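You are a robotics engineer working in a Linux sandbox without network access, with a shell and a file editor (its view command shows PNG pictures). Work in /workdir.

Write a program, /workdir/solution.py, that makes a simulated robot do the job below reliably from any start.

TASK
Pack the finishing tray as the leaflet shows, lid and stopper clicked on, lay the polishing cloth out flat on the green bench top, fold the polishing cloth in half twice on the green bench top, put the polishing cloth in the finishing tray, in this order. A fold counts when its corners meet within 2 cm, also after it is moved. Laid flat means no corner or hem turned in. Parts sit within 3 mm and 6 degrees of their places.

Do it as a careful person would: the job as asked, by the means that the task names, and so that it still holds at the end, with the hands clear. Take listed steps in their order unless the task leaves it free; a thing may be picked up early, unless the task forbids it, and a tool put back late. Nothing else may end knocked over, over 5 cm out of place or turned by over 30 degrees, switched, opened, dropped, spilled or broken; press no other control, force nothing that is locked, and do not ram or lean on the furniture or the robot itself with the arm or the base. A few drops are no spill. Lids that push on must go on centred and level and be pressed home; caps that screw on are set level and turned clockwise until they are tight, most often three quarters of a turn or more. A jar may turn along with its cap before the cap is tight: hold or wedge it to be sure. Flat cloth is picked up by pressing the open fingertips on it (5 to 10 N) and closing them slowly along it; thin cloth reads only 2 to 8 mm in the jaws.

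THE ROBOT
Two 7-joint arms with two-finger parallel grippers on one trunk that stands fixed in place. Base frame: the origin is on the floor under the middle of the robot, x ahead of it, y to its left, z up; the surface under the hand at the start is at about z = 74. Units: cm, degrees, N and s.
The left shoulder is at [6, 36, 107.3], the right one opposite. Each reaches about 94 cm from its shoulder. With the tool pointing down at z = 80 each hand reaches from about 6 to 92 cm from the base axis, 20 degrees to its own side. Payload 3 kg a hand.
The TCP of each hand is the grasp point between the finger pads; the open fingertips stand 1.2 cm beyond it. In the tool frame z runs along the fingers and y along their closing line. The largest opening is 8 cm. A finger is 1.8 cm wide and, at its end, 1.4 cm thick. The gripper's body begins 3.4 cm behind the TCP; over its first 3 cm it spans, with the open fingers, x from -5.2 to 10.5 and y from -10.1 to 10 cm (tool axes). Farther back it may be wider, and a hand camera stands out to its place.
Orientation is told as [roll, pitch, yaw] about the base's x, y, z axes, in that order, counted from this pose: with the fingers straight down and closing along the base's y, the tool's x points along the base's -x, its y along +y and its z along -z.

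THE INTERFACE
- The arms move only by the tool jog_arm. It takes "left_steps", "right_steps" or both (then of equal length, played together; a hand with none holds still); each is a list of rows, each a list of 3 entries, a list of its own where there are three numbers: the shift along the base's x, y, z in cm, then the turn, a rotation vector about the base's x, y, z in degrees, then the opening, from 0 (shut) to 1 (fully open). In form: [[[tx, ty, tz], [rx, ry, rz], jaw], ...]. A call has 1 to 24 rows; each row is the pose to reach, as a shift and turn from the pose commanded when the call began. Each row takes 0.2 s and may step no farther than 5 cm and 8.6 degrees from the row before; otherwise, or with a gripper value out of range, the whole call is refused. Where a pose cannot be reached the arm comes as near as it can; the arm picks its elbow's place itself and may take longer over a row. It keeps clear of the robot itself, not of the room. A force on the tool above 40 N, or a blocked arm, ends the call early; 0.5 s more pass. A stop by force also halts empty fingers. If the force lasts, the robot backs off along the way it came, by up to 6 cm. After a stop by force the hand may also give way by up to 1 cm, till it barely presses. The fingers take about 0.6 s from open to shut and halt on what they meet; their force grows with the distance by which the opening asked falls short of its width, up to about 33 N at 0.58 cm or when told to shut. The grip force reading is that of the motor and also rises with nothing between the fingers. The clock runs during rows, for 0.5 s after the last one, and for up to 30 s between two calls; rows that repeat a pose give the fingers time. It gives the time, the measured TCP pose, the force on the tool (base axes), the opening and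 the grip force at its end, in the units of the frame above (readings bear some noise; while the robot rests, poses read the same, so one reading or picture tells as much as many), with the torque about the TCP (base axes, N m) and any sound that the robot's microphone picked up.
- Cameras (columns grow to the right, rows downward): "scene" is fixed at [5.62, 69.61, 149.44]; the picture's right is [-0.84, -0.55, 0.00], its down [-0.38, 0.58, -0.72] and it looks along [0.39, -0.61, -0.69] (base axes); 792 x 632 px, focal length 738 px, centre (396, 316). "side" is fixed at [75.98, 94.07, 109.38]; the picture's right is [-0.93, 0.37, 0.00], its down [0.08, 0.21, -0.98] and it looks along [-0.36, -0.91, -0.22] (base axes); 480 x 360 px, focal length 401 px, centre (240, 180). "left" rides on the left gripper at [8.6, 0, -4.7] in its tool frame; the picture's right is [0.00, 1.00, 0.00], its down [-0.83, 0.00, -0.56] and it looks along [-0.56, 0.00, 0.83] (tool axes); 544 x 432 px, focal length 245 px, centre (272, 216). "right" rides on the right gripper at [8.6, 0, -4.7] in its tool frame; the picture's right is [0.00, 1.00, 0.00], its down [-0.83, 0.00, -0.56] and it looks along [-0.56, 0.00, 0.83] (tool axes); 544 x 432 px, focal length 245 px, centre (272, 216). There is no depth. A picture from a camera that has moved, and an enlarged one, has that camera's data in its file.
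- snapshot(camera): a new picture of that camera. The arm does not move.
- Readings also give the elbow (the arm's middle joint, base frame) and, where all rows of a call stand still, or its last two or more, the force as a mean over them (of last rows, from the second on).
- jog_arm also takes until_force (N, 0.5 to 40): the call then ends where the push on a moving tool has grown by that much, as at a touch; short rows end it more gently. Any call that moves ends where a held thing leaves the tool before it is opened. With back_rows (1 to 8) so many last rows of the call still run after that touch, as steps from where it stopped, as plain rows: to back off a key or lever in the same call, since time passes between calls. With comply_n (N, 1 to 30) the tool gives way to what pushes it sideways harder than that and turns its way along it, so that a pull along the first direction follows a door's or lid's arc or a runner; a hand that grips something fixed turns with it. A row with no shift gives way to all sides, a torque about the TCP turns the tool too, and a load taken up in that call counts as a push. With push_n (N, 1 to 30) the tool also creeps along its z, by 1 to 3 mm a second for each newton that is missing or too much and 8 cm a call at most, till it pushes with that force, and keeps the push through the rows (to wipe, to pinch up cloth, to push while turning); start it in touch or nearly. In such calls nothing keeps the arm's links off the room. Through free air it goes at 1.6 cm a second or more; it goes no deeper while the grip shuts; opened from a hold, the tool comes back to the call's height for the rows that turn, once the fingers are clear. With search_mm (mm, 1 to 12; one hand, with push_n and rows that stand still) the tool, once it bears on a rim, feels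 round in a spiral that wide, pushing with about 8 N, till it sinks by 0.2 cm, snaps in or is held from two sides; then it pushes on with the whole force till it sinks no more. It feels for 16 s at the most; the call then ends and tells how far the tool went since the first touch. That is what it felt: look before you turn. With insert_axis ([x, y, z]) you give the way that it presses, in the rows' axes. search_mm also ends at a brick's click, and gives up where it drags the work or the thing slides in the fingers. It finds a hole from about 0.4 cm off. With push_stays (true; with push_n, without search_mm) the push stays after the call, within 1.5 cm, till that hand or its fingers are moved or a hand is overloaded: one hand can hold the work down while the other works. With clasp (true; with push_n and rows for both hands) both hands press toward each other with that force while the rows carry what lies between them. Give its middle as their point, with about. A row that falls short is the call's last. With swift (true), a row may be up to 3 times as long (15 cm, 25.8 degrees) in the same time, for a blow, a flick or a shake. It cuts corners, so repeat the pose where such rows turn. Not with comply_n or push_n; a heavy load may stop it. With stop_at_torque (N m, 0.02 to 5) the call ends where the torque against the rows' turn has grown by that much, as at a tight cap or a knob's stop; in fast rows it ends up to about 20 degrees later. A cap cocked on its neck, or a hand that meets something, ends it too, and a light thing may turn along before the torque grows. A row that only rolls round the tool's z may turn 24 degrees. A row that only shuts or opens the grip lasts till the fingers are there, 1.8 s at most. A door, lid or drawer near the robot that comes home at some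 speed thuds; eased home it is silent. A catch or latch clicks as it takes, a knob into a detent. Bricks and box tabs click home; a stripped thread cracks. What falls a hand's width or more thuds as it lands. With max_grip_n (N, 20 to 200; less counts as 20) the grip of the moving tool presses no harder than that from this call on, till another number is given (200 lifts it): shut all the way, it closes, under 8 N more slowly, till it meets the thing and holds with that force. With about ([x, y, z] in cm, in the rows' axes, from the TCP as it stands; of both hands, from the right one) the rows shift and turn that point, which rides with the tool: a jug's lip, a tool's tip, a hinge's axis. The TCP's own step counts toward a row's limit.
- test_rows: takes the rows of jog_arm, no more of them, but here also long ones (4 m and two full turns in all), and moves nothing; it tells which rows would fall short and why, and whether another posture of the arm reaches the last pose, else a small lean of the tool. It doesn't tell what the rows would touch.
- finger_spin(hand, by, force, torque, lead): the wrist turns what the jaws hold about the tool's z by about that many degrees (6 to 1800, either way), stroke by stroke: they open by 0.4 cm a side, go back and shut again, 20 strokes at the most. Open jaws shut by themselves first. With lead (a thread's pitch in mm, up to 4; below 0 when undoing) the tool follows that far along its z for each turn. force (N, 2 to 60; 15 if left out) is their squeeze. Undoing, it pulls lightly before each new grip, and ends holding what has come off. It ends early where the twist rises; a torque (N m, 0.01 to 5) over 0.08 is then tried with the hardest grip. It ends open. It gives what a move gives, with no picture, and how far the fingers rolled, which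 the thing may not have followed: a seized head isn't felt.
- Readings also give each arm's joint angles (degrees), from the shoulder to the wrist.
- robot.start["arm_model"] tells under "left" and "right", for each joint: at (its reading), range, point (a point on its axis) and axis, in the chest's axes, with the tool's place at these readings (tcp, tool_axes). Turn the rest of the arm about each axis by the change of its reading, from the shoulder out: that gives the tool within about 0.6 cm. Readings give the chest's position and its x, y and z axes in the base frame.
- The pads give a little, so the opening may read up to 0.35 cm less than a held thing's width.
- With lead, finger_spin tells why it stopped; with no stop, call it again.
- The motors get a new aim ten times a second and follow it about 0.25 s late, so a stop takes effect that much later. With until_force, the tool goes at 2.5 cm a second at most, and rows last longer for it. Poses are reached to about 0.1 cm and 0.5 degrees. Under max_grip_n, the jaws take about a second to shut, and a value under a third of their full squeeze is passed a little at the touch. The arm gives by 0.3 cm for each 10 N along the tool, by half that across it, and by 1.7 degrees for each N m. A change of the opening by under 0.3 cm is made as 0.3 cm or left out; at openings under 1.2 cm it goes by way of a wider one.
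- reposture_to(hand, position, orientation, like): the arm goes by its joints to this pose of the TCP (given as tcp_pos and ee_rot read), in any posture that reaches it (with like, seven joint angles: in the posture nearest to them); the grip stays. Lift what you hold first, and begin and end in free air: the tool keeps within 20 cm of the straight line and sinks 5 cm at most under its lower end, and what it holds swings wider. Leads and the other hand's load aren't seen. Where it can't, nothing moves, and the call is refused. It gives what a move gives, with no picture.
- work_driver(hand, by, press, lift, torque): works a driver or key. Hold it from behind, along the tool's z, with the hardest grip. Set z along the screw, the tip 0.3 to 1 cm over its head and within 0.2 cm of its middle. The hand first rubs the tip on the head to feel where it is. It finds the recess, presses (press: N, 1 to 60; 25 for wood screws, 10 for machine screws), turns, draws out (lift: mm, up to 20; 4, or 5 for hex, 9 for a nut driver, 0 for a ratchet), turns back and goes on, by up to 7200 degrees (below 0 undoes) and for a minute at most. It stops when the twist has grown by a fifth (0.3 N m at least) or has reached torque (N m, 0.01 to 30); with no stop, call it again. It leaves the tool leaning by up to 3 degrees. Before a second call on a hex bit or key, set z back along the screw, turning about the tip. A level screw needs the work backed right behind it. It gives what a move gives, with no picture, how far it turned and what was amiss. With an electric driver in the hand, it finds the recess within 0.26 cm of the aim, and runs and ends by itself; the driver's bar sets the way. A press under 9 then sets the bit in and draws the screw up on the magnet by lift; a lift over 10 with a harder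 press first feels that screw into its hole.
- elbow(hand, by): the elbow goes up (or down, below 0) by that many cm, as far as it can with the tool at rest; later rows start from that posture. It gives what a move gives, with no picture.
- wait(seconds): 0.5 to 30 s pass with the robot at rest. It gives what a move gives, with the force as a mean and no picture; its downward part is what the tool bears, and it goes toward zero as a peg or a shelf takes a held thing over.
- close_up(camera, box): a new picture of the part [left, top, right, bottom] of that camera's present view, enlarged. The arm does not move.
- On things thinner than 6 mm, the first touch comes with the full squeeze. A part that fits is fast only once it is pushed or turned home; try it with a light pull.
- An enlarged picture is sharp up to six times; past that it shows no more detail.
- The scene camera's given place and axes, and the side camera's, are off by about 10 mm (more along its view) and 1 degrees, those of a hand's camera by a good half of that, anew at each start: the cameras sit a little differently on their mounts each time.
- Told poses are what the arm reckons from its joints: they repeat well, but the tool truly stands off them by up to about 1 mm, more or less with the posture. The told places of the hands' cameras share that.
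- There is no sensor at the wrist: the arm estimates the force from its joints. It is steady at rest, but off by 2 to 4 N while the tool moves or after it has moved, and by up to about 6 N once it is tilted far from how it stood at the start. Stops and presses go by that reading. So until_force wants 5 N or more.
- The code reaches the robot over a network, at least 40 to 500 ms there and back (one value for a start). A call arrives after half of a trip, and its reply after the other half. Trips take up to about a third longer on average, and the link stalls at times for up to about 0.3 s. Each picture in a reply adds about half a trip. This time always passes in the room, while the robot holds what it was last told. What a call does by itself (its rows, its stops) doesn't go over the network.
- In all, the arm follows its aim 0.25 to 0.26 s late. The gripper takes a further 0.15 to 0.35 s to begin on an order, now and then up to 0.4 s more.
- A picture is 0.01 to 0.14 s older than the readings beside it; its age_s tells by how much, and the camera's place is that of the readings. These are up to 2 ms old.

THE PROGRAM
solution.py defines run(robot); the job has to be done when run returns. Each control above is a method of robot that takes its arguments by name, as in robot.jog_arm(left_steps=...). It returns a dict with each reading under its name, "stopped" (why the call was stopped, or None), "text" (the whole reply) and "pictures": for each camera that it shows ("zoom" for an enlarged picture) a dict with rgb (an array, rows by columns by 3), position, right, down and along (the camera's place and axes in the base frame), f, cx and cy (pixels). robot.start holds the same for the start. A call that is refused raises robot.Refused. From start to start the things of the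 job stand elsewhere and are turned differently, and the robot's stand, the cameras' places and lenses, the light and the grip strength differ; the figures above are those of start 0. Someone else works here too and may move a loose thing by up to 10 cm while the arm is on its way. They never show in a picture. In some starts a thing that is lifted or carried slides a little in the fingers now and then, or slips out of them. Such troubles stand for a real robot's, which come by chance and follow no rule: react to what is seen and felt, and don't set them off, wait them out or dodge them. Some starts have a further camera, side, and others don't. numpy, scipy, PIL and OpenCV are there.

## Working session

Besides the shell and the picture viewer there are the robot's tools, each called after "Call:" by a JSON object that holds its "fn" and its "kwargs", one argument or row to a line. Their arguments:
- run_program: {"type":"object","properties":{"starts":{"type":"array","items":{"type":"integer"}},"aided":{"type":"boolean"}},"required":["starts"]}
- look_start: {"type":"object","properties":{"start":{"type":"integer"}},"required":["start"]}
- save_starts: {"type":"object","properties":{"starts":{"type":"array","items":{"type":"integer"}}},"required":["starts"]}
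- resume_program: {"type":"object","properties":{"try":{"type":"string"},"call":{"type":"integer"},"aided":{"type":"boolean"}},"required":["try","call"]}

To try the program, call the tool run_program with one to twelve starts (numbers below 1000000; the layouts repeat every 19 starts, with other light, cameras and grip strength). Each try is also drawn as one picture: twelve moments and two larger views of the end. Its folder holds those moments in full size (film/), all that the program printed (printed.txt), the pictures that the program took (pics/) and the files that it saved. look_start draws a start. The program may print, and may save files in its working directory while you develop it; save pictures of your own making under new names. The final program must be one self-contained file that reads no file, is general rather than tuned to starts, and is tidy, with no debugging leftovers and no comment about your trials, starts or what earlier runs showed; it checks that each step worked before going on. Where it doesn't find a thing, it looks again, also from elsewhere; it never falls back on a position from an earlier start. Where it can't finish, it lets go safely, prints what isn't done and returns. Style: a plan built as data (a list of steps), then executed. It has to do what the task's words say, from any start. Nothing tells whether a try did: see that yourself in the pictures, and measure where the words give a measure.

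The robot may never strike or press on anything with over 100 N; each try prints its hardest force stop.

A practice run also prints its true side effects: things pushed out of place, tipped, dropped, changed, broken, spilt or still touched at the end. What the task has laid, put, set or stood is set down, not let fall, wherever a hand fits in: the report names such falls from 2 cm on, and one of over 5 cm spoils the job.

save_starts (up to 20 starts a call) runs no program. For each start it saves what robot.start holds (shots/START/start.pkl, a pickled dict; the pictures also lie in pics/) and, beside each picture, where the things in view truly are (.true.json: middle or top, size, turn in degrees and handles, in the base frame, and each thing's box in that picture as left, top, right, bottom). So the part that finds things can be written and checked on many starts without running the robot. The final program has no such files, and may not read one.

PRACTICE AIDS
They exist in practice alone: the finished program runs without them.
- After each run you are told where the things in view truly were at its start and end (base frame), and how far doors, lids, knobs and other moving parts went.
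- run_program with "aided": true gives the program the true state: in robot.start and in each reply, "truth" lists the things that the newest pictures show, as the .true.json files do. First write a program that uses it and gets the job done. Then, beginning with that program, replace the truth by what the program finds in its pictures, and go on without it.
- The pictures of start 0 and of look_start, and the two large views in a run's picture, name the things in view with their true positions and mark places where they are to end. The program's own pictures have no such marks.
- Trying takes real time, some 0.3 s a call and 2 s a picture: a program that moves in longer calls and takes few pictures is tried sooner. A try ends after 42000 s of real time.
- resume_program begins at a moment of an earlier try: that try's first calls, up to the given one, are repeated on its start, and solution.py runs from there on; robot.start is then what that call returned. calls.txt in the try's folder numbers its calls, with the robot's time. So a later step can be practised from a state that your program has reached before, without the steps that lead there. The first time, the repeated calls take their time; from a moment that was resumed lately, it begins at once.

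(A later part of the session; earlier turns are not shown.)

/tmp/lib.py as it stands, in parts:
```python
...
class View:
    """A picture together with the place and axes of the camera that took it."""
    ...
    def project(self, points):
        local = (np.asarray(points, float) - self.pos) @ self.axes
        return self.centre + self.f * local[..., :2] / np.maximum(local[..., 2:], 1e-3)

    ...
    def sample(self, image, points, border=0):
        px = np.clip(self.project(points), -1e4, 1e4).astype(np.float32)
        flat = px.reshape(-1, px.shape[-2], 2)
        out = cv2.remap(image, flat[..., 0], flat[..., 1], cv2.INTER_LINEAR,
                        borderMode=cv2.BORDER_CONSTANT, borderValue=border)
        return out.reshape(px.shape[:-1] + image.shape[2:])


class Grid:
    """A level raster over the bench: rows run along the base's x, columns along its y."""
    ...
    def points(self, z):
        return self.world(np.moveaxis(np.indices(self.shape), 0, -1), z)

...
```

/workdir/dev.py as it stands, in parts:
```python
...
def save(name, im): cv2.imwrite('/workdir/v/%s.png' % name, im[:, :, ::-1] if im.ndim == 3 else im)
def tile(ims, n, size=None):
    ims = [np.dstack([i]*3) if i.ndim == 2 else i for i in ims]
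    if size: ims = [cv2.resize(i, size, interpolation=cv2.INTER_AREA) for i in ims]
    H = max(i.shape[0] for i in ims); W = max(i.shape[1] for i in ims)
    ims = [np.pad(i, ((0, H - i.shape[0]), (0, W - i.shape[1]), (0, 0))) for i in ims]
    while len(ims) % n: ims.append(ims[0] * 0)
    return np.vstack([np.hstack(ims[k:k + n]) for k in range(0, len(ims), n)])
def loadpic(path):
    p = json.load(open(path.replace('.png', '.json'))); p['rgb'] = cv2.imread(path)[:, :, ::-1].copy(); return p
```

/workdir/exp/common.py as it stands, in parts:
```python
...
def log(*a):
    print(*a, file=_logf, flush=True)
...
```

```bash
cd /workdir && sed -n '269,330p' runs/038_start7/log.txt | sed -E 's/ e-?[0-9]+ / /g' | cut -c1-215; cat dev.py sheet.py
```

```text
PACKED True 271
#272  t=593 (1s) l [38.03, 57.97, 115.97] [0, 0, 0] w5.12 F[-1.5, -0.5, -0.5] r [46.85, -50.3, 102.04] [0, 0, 76] w8.00 F[-0.5, -0.5, -0.8]  
#273  t=597 (2s) l [62.37, 31.98, 111.51] [0, 21, 0] w8.00 F[-2.5, 0.5, -0.5] r [62.36, -4.06, 111.62] [0, 21, 0] w8.00 F[-2.6, 1.1, 0.9]  
#276  t=599 (2s) l [46.83, 32.03, 112.52] [0, -2, 0] w8.00 F[-1.9, 1.1, -0.8] r [46.91, -3.98, 112.43] [0, -2, 0] w8.00 F[-0.7, -1.6, -0.8]  
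CLOTH #278 look1  A229 sides [19.6 14.8 16.9  8.9] 54.3,25.5,0.1 48.6,17.0,0.4 67.7,13.7,0.1 64.4,28.4,0.1 | pairs 10.2 10.5 top 6.7 open 0.25
#279  t=604 (3s) r [38.04, -58.04, 115.9] [0, 0, 0] w8.00 F[-1.6, -0.5, -0.9]  
poses [('left', array([51.2, 18.2, 75.3]), 23, array([ 0.,  0., -1.]))]
#280  t=607 (2s) l [51.11, 18.21, 85.0] [0, 0, 23] w4.58 F[-2.0, -0.1, -1.1]  
#281  t=609 (4s) l [51.15, 18.2, 76.59] [0, 0, 23] w4.58 F[-1.6, 0.5, 0.6]  
#282  t=611 (6s) l [51.24, 18.16, 75.42] [0, 0, 23] w4.58 F[2.1, 1.5, 0.8] stopped in row 8 (left hand): TOUCH was asked; the commanded pose now lies  
#283  t=616 (15s) l [51.24, 18.16, 75.38] [0, 0, 23] w0.25 F[-1.2, 2.1, 9.0]  
#284  t=617 (4s) l [51.1, 18.23, 77.96] [0, 0, 23] w0.25 F[0.0, -0.1, -0.3]  
CLOTH #285 pinched [0.25] 53.5,25.9,0.1 50.0,17.4,5.8 67.8,13.7,0.1 64.4,28.4,0.1 | pairs 10.8 11.2 top 6.6 open 0.25
#286  t=621 (14s) l [39.0, 18.19, 118.12] [0, 0, -34] w0.23 F[0.7, -1.3, -1.0]  
#287  t=625 (14s) l [39.0, -29.31, 118.12] [0, -35, -90] w0.23 F[-0.3, 1.5, 0.8]  
#288  t=629 (12s) l [39.02, 2.96, 97.82] [0, -20, -90] w0.23 F[-0.1, 0.0, 0.3]  
#289  t=632 (13s) l [39.04, 35.75, 76.44] [0, 0, -90] w0.23 F[-1.4, 1.0, -0.3]  
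#290  t=640 (19s) l [39.02, 35.75, 84.4] [0, 0, -90] w4.62 F[0.4, 1.0, -1.2]  
#291  t=642 (2s) l [39.0, 35.83, 102.03] [0, 0, -90] w4.62 F[0.2, 1.4, -1.5] r [37.82, -58.03, 116.11] [0, 0, 0] w8.00 F[-1.4, -2.0, -0.7]  
#292  t=646 (2s) l [45.36, 31.7, 111.52] [0, 21, 0] w8.00 F[-0.6, 1.6, -1.0] r [45.38, -4.2, 111.49] [0, 21, 0] w8.00 F[-2.1, 1.0, 0.0]  
#295  t=648 (2s) l [30.92, 31.8, 112.56] [0, -2, 0] w8.00 F[-0.3, 0.6, 1.1] r [30.89, -4.3, 112.55] [0, -2, 0] w8.00 F[-1.4, 0.4, 0.3]  
CLOTH #297 look2 trail A352 sides [16.7 25.1 11.6 29. ] 38.8,27.1,0.1 39.3,39.4,0.3 36.1,8.5,0.1 46.7,3.5,0.2 | pairs 11.7 12.3 top 4.7 open 0.34
#298  t=654 (3s) r [37.95, -57.97, 116.07] [0, 0, 0] w8.00 F[-0.9, 0.1, 0.0]  
poses [('left', array([39.3, 36.7, 75.3]), 72, array([ 0.,  0., -1.]))]
#299  t=658 (3s) l [39.06, 36.73, 84.99] [0, 0, 72] w4.60 F[-1.5, 1.5, -0.9]  
#300  t=660 (2s) l [39.22, 36.79, 76.53] [0, 0, 72] w4.60 F[-1.2, 1.3, 0.4]  
#301  t=662 (4s) l [39.35, 36.76, 75.22] [0, 0, 72] w4.60 F[-0.5, 1.2, 1.1] stopped in row 7 (left hand): TOUCH was asked; the commanded pose now lies  
#302  t=664 (5s) l [39.26, 36.65, 75.24] [0, 0, 72] w3.09 F[-1.3, 1.2, 1.5] stopped in row 7 (left hand): the force on the tool passed its limit at 78  
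#303  t=666 (6s) l [39.27, 36.7, 78.2] [0, 0, 72] w0.21 F[-1.0, -0.6, -2.6]  
CLOTH #304 pinched [0.21] 38.8,27.1,0.1 39.7,39.3,3.1 36.1,8.5,0.1 46.7,3.5,0.2 | pairs 11.7 12.6 top 5.1 open 0.33
#305  t=671 (15s) l [38.95, 21.51, 116.35] [0, 0, -1] w0.21 F[-1.4, 0.1, -0.8]  
#306  t=675 (15s) l [38.96, -29.2, 118.06] [0, -35, -90] w0.19 F[-0.9, -0.4, 0.2]  
#307  t=680 (14s) l [39.09, 2.82, 97.82] [0, -20, -90] w0.19 F[-0.8, 0.2, -0.3]  
#308  t=683 (14s) l [39.06, 35.69, 76.54] [0, 0, -90] w0.19 F[-1.3, 0.1, 0.4]  
#309  t=686 (9s) l [39.1, 35.71, 84.46] [0, 0, -90] w4.60 F[-0.5, 0.8, -1.3]  
#310  t=688 (2s) l [39.07, 35.68, 102.08] [0, 0, -90] w4.60 F[-1.0, -0.1, -1.9] r [37.9, -57.93, 116.04] [0, 0, 0] w8.00 F[-1.0, 0.0, -0.6]  
#311  t=692 (3s) l [45.36, 31.75, 111.47] [0, 21, 0] w7.98 F[1.1, 1.0, -0.9] r [45.31, -4.32, 111.54] [0, 21, 0] w8.00 F[-1.6, 0.9, 0.7]  
#314  t=695 (2s) l [30.91, 31.77, 112.57] [0, -2, 0] w7.98 F[0.8, 2.0, -0.9] r [30.91, -4.22, 112.51] [0, -2, 0] w8.00 F[0.1, -1.3, -0.2]  
CLOTH #316 look3 trail A451 sides [22.2 35.8  5.2 25.2] 37.8,13.0,0.1 42.2,36.2,3.5 37.1,10.1,0.1 45.2,-1.5,0.1 | pairs 3.0 14.1 top 3.5 open 0.42
#317  t=700 (3s) r [37.89, -57.96, 116.05] [0, 0, 0] w8.00 F[0.4, -0.3, -0.8]  
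poses [('left', array([39.3, 36.5, 75.3]), 60, array([ 0.,  0., -1.]))]
#318  t=704 (3s) l [39.15, 36.45, 85.0] [0, 0, 60] w4.62 F[0.6, 1.7, -0.9]  
#319  t=706 (2s) l [39.34, 36.45, 76.53] [0, 0, 60] w4.62 F[-1.4, 0.6, 0.8]  
#320  t=708 (6s) l [39.35, 36.4, 75.37] [0, 0, 60] w4.62 F[-2.0, 0.4, 3.0] stopped in row 6 (left hand): TOUCH was asked; the commanded pose now lies  
#321  t=714 (23s) l [39.33, 36.45, 75.34] [0, 0, 60] w0.23 F[-4.1, 1.8, 25.1]  
#322  t=715 (5s) l [39.33, 36.44, 77.93] [0, 0, 60] w0.23 F[-2.3, -0.7, -2.8]  
CLOTH #323 pinched [0.23] 37.6,14.3,0.1 39.4,38.9,6.7 37.1,11.3,0.1 45.9,0.4,0.1 | pairs 3.0 14.0 top 6.7 open 0.39
#324  t=720 (23s) l [38.98, 20.08, 118.07] [0, 0, -15] w0.23 F[-1.1, 0.2, 0.2]  
#325  t=724 (26s) l [39.01, -29.15, 118.03] [0, -35, -90] w0.21 F[-1.0, -1.8, 0.3]  
#326  t=729 (23s) l [39.03, 2.85, 97.94] [0, -20, -90] w0.21 F[-0.6, 0.8, -0.5]  
#327  t=732 (18s) l [38.95, 35.67, 76.5] [0, 0, -90] w0.21 F[-0.2, 0.5, 0.2]  
#328  t=740 (23s) l [38.96, 35.68, 84.56] [0, 0, -90] w4.62 F[-0.9, 1.3, 0.5]  
#329  t=741 (1s) l [38.98, 35.72, 101.95] [0, 0, -90] w4.62 F[-1.0, 0.6, 0.3] r [37.88, -57.95, 116.06] [0, 0, 0] w8.00 F[-0.4, -0.3, 0.3]  
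#330  t=745 (3s) l [45.39, 31.76, 111.58] [0, 21, 0] w8.00 F[1.2, 1.8, -1.6] r [45.3, -4.22, 111.48] [0, 21, 0] w8.00 F[-0.9, 1.9, 1.1]  
#333  t=747 (1s) l [30.76, 31.74, 112.5] [0, -2, 0] w8.00 F[1.3, 1.1, 0.2] r [30.75, -4.26, 112.6] [0, -2, 0] w8.00 F[-2.0, 0.4, 0.0]  
CLOTH #335 look4 trail A499 sides [22.6 19.1 14.4 25.5] 40.8,19.7,0.1 43.9,35.5,2.2 38.1,17.7,1.6 32.8,4.0,0.5 | pairs 3.7 14.7 top 3.8 open 0.46
poses [('left', array([47.2, 18. , 75.3]), -175, array([ 0.,  0., -1.])), ('right', array([33.5,  8.2, 75.5]), 36, array([ 0.21,  0.15, -0.97]))]
#336  t=751 (3s) l [39.27, 26.78, 105.3] [0, -1, -112] w4.60 F[-1.8, 1.2, -1.4] r [30.6, -0.21, 105.29] [0, -10, 23] w4.62 F[-0.5, 0.3, 0.4]  
#337  t=755 (3s) l [47.17, 17.98, 85.03] [0, 0, -175] w4.60 F[-0.7, 1.4, -0.9] r [33.5, 8.24, 85.1] [0, -15, 36] w4.62 F[-0.8, -1.2, -0.7]  
#338  t=757 (2s) l [47.29, 17.91, 76.51] [0, 0, -175] w4.60 F[-0.4, 0.6, -0.1] r [33.52, 8.19, 76.67] [0, -15, 36] w4.62 F[-1.0, -2.0, -0.7]  
#339  t=759 (5s) l [47.28, 18.0, 75.4] [0, 0, -175] w4.60 F[-3.1, -0.1, 2.3] stopped in row 7 (left hand): TOUCH was asked; the commanded pose now lies  
#340  t=761 (6s) r [33.58, 8.24, 75.53] [0, -15, 36] w4.62 F[-0.9, -1.4, 0.7] stopped in row 7 (right hand): TOUCH was asked; the commanded pose now lies 
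import glob, pickle, json, sys, os
_src = "".join(open(f).read() for f in sorted(glob.glob('/workdir/src/[a-y]_*.py')))
open('/tmp/lib.py','w').write(_src); sys.path.insert(0,'/tmp'); from lib import *
np.set_printoptions(precision=2, suppress=True, linewidth=160)
def save(name, im): cv2.imwrite('/workdir/v/%s.png' % name, im[:, :, ::-1] if im.ndim == 3 else im)
def tile(ims, n, size=None):
    ims = [np.dstack([i]*3) if i.ndim == 2 else i for i in ims]
    if size: ims = [cv2.resize(i, size, interpolation=cv2.INTER_AREA) for i in ims]
    H = max(i.shape[0] for i in ims); W = max(i.shape[1] for i in ims)
    ims = [np.pad(i, ((0, H - i.shape[0]), (0, W - i.shape[1]), (0, 0))) for i in ims]
    while len(ims) % n: ims.append(ims[0] * 0)
    return np.vstack([np.hstack(ims[k:k + n]) for k in range(0, len(ims), n)])
def loadpic(path):
    p = json.load(open(path.replace('.png', '.json'))); p['rgb'] = cv2.imread(path)[:, :, ::-1].copy(); return p
from dev import *
n=int(sys.argv[1]); w=int(sys.argv[2])
fs=[f for a in sys.argv[3:] for f in sorted(glob.glob(a if '.png' in a else f'runs/{a}/shot_*.png'))]
ims=[cv2.imread(f)[:,:,::-1] for f in fs]
save('a',tile([cv2.resize(i,(w,int(w*i.shape[0]/i.shape[1])),interpolation=cv2.INTER_AREA) for i in ims],n))
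```

```bash
cd /workdir && ls exp runs | tr '\n' ' '; echo; grep -n -iE "press" exp/*.py src_old1/h_cloth.py | cut -c1-220 | head -20; echo; grep -hE "pinched" runs/0[0-3]*/log.txt | grep -oE "pinched \[[^]]*\]" | sort | uniq -c | sort -rn | head -50 | tr '\n' ';'
```

```text
exp: c1.py c10.py c11.py c12.py c13.py c14.py c2.py c3.py c4.py c5.py c6.py c7.py c8.py c9.py common.py e1.py e2.py f1.py  runs: 002_start2 003_start0 003_start10 003_start11 003_start2 004_start10 004_start12 004_start16 004_start2 005_start16 005_start2 006_start0 006_start10 006_start13 006_start14 006_start2 006_start7 007_start0 008_start0 009_start0 010_start0 011_start0 012_start0 013_start0 014_start0 015_start0 016_start0 017_start0 018_start0 019_start0 020_start0 021_start0 022_start0 023_start0 024_start0 025_start0 026_start0 027_start0 028_start0 029_start0 030_start0 031_start0 032_start0 033_start0 034_start0 035_start0 036_start0 037_start0 038_start0 038_start1 038_start14 038_start16 038_start2 038_start3 038_start4 038_start5 038_start6 038_start7 038_start8 038_start9 
exp/c13.py:3:    press = [0.25, 0.42][k]
exp/c13.py:13:    rig.follow({h: [(at(p, rig.pos(h)[2] - press), a, 1.0)] * 2 for h, (p, a) in poses.items()}); show("press")
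exp/c9.py:2:    global PRESS
exp/c9.py:4:    x, PRESS, w = [(41.5, 0.25, 7), (45, 0.08, 7), (53.5, 0.1, 7), (45, 0.15, 4.4)][k]
exp/common.py:4:np.set_printoptions(precision=2, suppress=True, linewidth=200)
src_old1/h_cloth.py:6:PRESS = 0.38
src_old1/h_cloth.py:86:        """Press the open fingertips on the cloth and close them along it; whether every hand holds it."""
src_old1/h_cloth.py:91:        rig.follow({h: [(at(position, rig.pos(h)[2] - PRESS), axes, j) for j in closing]

      2 pinched [0.27];      2 pinched [0.0, 0.0];      1 pinched [1.01, 0.26];      1 pinched [0.38, 0.19];      1 pinched [0.37];      1 pinched [0.37, 0.22];      1 pinched [0.29, 0.15];      1 pinched [0.25];      1 pinched [0.23];      1 pinched [0.21];      1 pinched [0.21, 0.21];      1 pinched [0.21, 0.19];      1 pinched [0.19, 0.0];      1 pinched [0.17, 0.0];      1 pinched [0.0, 0.83];      1 pinched [0.0, 0.48];
```

```bash
cd /workdir && ls runs/038_start7/pics | tail -12; ls runs/038_start7/pics | wc -l; ls runs/*/pics | grep -c zoom; ls runs/037*/pics runs/036*/pics | tail -30 | tr '\n' ' '; du -sh runs; df -h /workdir | tail -1
```

```text
483_side.json
483_side.png
487_side.json
487_side.png
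494_left.json
494_left.png
495_right.json
495_right.png
497_left.json
497_left.png
498_right.json
498_right.png
318
1680
425_side.json 425_side.png 428_zoom.json 428_zoom.png 429_side.json 429_side.png  runs/037_start0/pics: 401_right.json 401_right.png 405_left.json 405_left.png 406_right.json 406_right.png 408_left.json 408_left.png 409_right.json 409_right.png 417_side.json 417_side.png 421_side.json 421_side.png 422_zoom.json 422_zoom.png 425_side.json 425_side.png 428_zoom.json 428_zoom.png 429_side.json 429_side.png 1.4G	runs
/dev/vda        252G  2.8G   79G   4% /
```

```bash
cd /workdir && python3 - <<'E'
from dev import *
L=pickle.load(open('runs/038_start7/look_05.pkl','rb'))
ims=[v[0]['rgb'] for v in L['views']]
z=loadpic('runs/037_start0/pics/422_zoom.png')['rgb']
s=loadpic(sorted(glob.glob('runs/038_start7/pics/*_side.png'))[4])['rgb']
save('a',tile(ims+[z,s],3))
print(sorted(glob.glob('runs/038_start7/pics/*_side.png')))
E
```

```text
['runs/038_start7/pics/000_side.png', 'runs/038_start7/pics/321_side.png', 'runs/038_start7/pics/341_side.png', 'runs/038_start7/pics/361_side.png', 'runs/038_start7/pics/383_side.png', 'runs/038_start7/pics/388_side.png', 'runs/038_start7/pics/407_side.png', 'runs/038_start7/pics/423_side.png', 'runs/038_start7/pics/439_side.png', 'runs/038_start7/pics/444_side.png', 'runs/038_start7/pics/467_side.png', 'runs/038_start7/pics/483_side.png', 'runs/038_start7/pics/487_side.png']
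```

View /workdir/v/a.png

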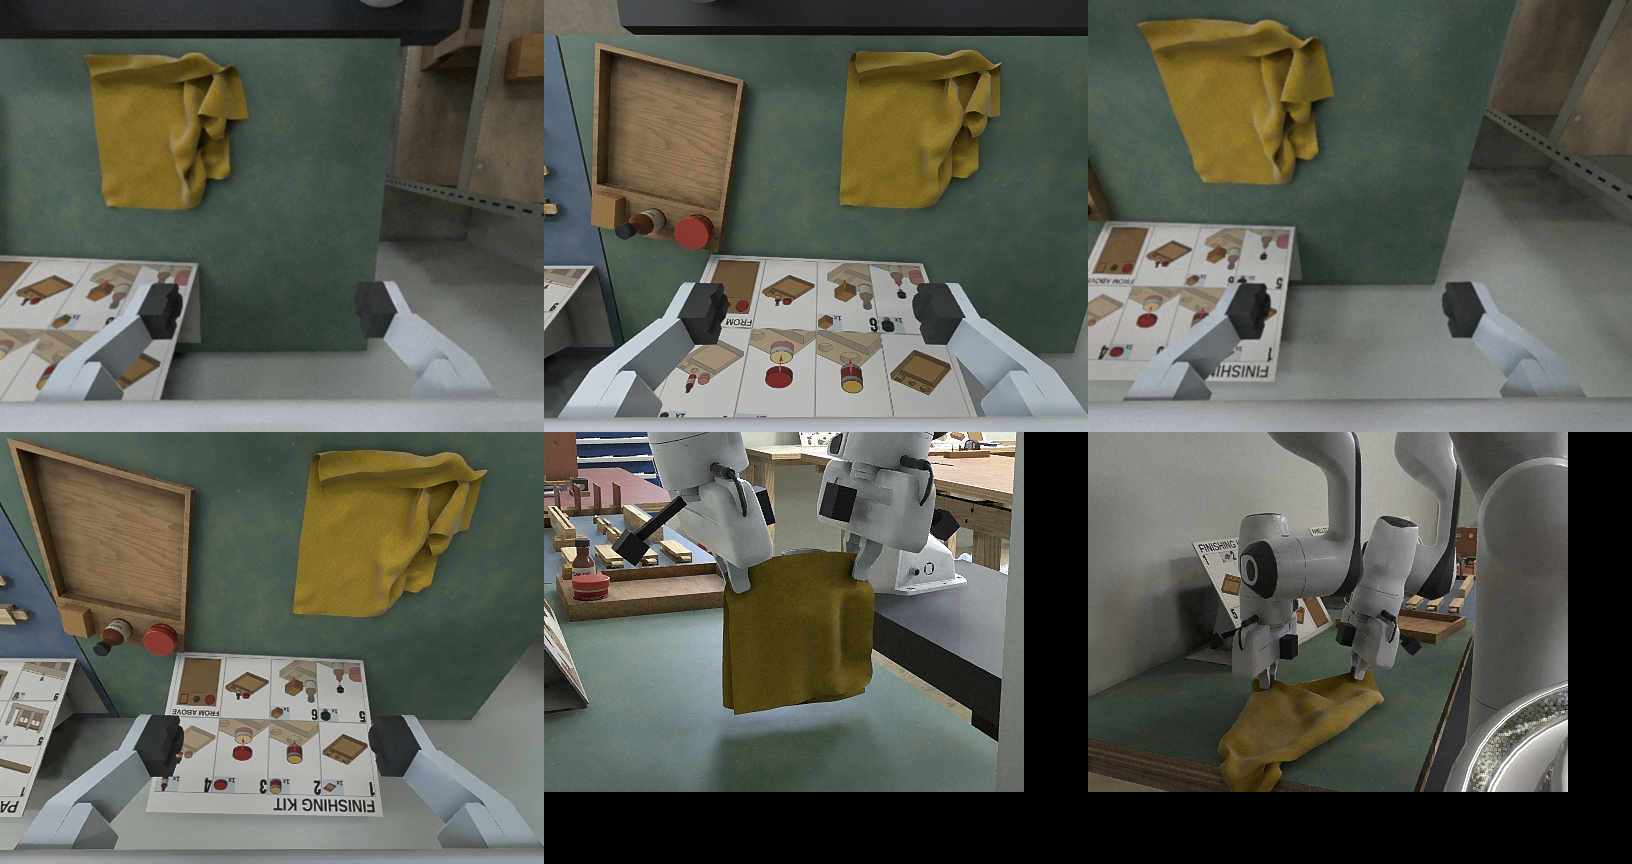

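```bash
cd /workdir && cat > t8.py <<'E'
from dev import *
import time
def load(f):
    L=pickle.load(open(f,'rb')); return [View(p,c) for p,c in L['views']], L['truth']
def relief(views, grid, heights, win=4):
    greys=[np.log(v.rgb[...,:2].astype(np.float32).mean(-1)+8) for v in views]
    def detail(k,z):
        im=views[k].sample(greys[k],grid.points(z))
        d=cv2.GaussianBlur(im,(0,0),1.0)-cv2.GaussianBlur(im,(0,0),4)
        return d/np.sqrt(cv2.GaussianBlur(d*d,(0,0),win)+1e-5)
    S=[]
    for z in heights:
        D=[detail(k,z) for k in range(len(views))]
        s=sum(D[i]*D[j] for i in range(len(D)) for j in range(i))/6
        S.append(cv2.GaussianBlur(s,(0,0),win))
    S=np.array(S); return heights[S.argmax(0)], S.max(0)
ims=[]
for f in sys.argv[1:]:
    views,t=load(f); c=np.array(t['centre'][:2]); g=Grid(c-25,c+25,0.15)
    t0=time.time(); H,S=relief(views,g,np.arange(73.6,79.5,0.1),6); print(time.time()-t0)
    ims+=[views[0].sample(views[0].rgb,g.points(74.1)), cv2.applyColorMap(np.clip((H-73.6)/4*255,0,255).astype(np.uint8),cv2.COLORMAP_JET)[:,:,::-1], np.clip(S*255,0,255).astype(np.uint8)]
save('a',tile(ims,6))
E
python3 t8.py runs/038_start7/look_0{2,3,5,8}.pkl runs/038_start16/look_0{2,3,8,9}.pkl
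```

```text
1.2619600296020508
1.1308298110961914
1.1550533771514893
1.113584280014038
1.2032501697540283
1.1093859672546387
1.1865167617797852
1.1690673828125
```

View /workdir/v/a.png

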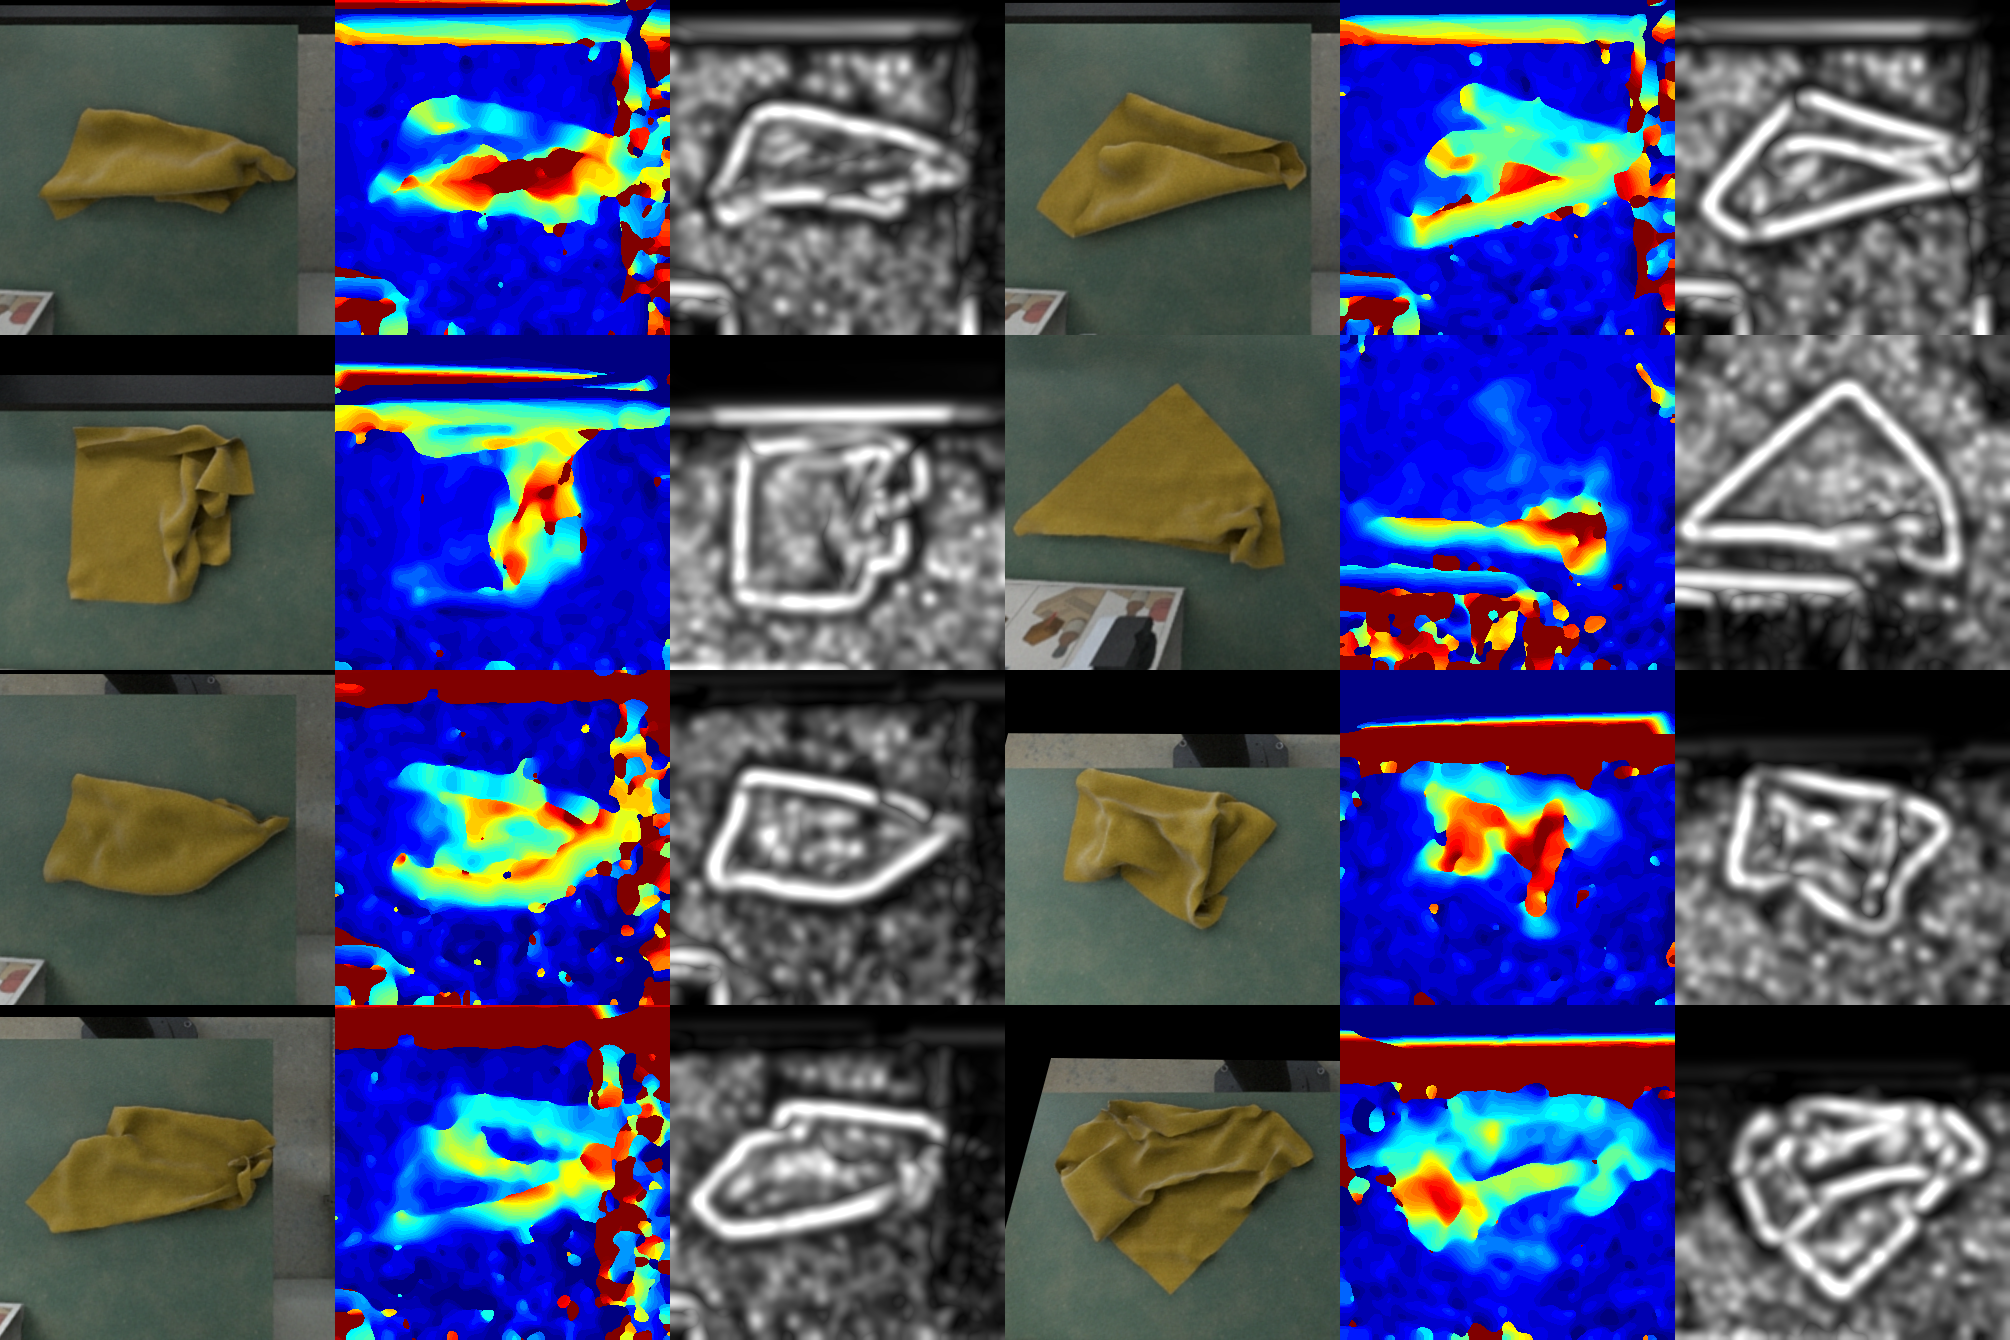

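```bash
cd /workdir && python3 - <<'E'
from dev import *
ims=[]
for run,c in (('038_start2',(67.4,-10.8,76.6)),('038_start4',(66.0,-30.7,76.6))):
    fs=sorted(glob.glob(f'runs/{run}/pics/*_right.png'))[-6:]
    for f in fs:
        v=View(loadpic(f)); p=v.project(np.array(c)).astype(int)
        im=np.pad(v.rgb,((60,60),(60,60),(0,0)))[p[1]:p[1]+120,p[0]:p[0]+120]
        if im.shape[:2]==(120,120): ims.append(cv2.resize(im,(300,300),interpolation=cv2.INTER_CUBIC))
z=sorted(glob.glob('runs/038_start3/pics/*_zoom.png'))[:5]+sorted(glob.glob('runs/038_start3/pics/*_right.png'))[-3:-2]
ims+=[cv2.resize(loadpic(f)['rgb'],(300,300)) for f in z]
save('a',tile(ims,6))
E
grep -E "wax tin|tray" runs/038_start4/printed.txt | head; sed -n 28,40p runs/038_start5/log.txt | cut -c1-220;  sed -n 40,62p runs/038_start5/log.txt | grep -vE "^#.*\] l .* r " | cut -c1-240
```

```text
the wax tin left the fingers
no hand fits round the wax tin
no hand fits round the wax tin
no hand fits round the wax tin
tray Place(foot=array([ 52.03, -38.13,  74.  ]), yaw=np.float64(0.1397784019052667), tilt=0.0, score=np.float64(0.20534453328320132))
#49  t=83 (2s) r [63.23, -30.44, 81.27] [0, 0, 0] w5.08 F[-1.9, 0.7, 1.4] e-4  
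#50  t=84 (1s) r [63.11, -30.51, 81.35] [0, 0, 0] w5.08 F[-1.8, 0.5, 0.8] e-4  
#51  t=84 (1s) r [63.15, -30.56, 81.24] [0, 0, 0] w5.08 F[-2.2, 0.2, 0.6] e-4  
#52  t=87 (3s) r [63.23, -30.54, 79.11] [0, 0, 0] w5.08 F[-1.2, 0.8, 1.8] e-5 stopped in row 9 (right hand): TOUCH was asked; the commanded pose now lies 
wax tin short 0.01
#53  t=88 (1s) r [63.23, -30.54, 79.11] [0, 0, 0] w6.58 F[-1.0, 0.8, 1.7] e-5  
#54  t=90 (1s) r [63.14, -30.54, 88.06] [0, 0, 0] w6.58 F[-0.1, 1.0, 0.9] e-4  
#55  t=91 (1s) r [67.14, -30.44, 88.19] [0, 0, 0] w7.97 F[-0.3, -0.5, 0.2] e-4  
confirm wax tin [ 0.09 -0.07  0.  ] 0.41 {'centre': [63.2, -30.5, 77.2], 'yaw': 83.0, 'tilt': 0, 'foot_top_z': [75.2, 79.2]}
#57  t=94 (2s) r [49.24, 8.35, 85.53] [0, 0, 36] w7.97 F[1.1, -0.6, 0.4] e-1  
measured wax tin lid Place(foot=array([46.03,  6.06, 74.  ]), yaw=np.float64(0.0), tilt=0, score=np.float64(0.4001901790143721)) {'centre': [46.0, 6.1, 74.6], 'yaw': 65.0, 'tilt': 0, 'foot_top_z': [74.0, 75.3]}
#59  t=96 (1s) r [46.03, 6.0, 78.01] [0, 0, 37] w7.97 F[-0.6, -0.1, 1.4] e-1  
#59  t=96 (1s) r [46.03, 6.0, 78.01] [0, 0, 37] w7.97 F[-0.6, -0.1, 1.4] e-1  
#61  t=98 (1s) r [46.0, 6.11, 75.47] [0, 0, 36] w7.97 F[-0.5, -0.3, 1.3] e-1  
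#62  t=100 (2s) r [46.01, 6.11, 75.47] [0, 0, 36] w5.69 F[-0.5, -0.3, 1.2] e-1  
inhand taken wax tin lid [-0.   -0.   -0.05] tilt 0 w 5.69
#64  t=103 (3s) r [57.15, -13.14, 76.45] [0, 0, 17] w5.71 F[-1.5, 0.0, 0.9] e-2  
#65  t=104 (1s) r [57.41, -13.68, 76.68] [0, 0, 17] w0.39 F[-0.6, 0.5, 0.5] e-2 stopped in row 1 (right hand): the held thing left the tool; the commanded  
TROUBLE the wax tin lid left the fingers
#66  t=106 (1s) l [37.99, 58.05, 115.91] [0, 0, 0] w8.00 F[0.1, 0.6, 0.6] e8 r [57.37, -13.7, 102.01] [0, 0, 17] w0.00 F[0.3, 0.9, -0.6] e-0  
#67  t=109 (2s) l [51.96, 27.12, 112.0] [0, -5, 0] w8.00 F[0.3, 1.5, 1.3] e-0 r [52.0, -27.0, 111.94] [0, -5, 0] w7.97 F[-0.9, -0.2, -0.1] e2  
#70  t=111 (1s) l [45.95, 27.03, 112.08] [0, 28, 0] w8.00 F[-1.3, 0.2, 1.2] e-0 r [45.98, -27.03, 112.05] [0, 28, 0] w7.97 F[-1.4, 0.0, 1.3] e1  
#73  t=115 (2s) l [38.15, 57.8, 115.94] [0, 0, 0] w8.00 F[-1.2, 0.3, -0.2] e8  
#74  t=118 (2s) r [60.66, -11.5, 85.47] [0, 0, 15] w7.97 F[-1.0, -0.1, 1.5] e-2  
measured wax tin lid Place(foot=array([ 56.84, -12.55,  74.  ]), yaw=np.float64(0.0), tilt=0, score=np.float64(0.3945420012083274)) {'centre': [56.8, -12.5, 74.6], 'yaw': 43.0, 'tilt': 0, 'foot_top_z': [74.0, 75.3]}
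#76  t=120 (1s) r [56.83, -12.54, 78.04] [0, 0, 15] w7.97 F[-0.4, -1.0, 2.8] e-2  
#78  t=122 (1s) r [56.82, -12.52, 75.46] [0, 0, 15] w7.97 F[0.1, -0.1, 2.6] e-2  
#79  t=124 (2s) r [56.83, -12.52, 75.45] [0, 0, 15] w5.69 F[0.1, -0.4, 2.4] e-2  
inhand taken wax tin lid [ 0.03  0.03 -0.05] tilt 0 w 5.69
#81  t=128 (4s) r [67.13, -30.56, 88.25] [0, 0, 0] w5.69 F[-0.8, -1.1, 0.8] e-3  
slid wax tin lid [-0.01 -0.    0.02] -0.8 0.48
inhand held wax tin lid [0.04 0.06 0.05] tilt 0 w 5.69
tray Place(foot=array([ 52.05, -38.18,  74.  ]), yaw=np.float64(0.26710110501971107), tilt=0.0, score=np.float64(0.21058005259267173))
#85  t=130 (2s) r [63.24, -30.5, 81.19] [0, 0, 0] w5.69 F[-1.0, 1.0, 1.5] e-3  
#86  t=131 (1s) r [63.11, -30.58, 81.27] [0, 0, 0] w5.65 F[-0.4, 1.5, 0.7] e-3  
```

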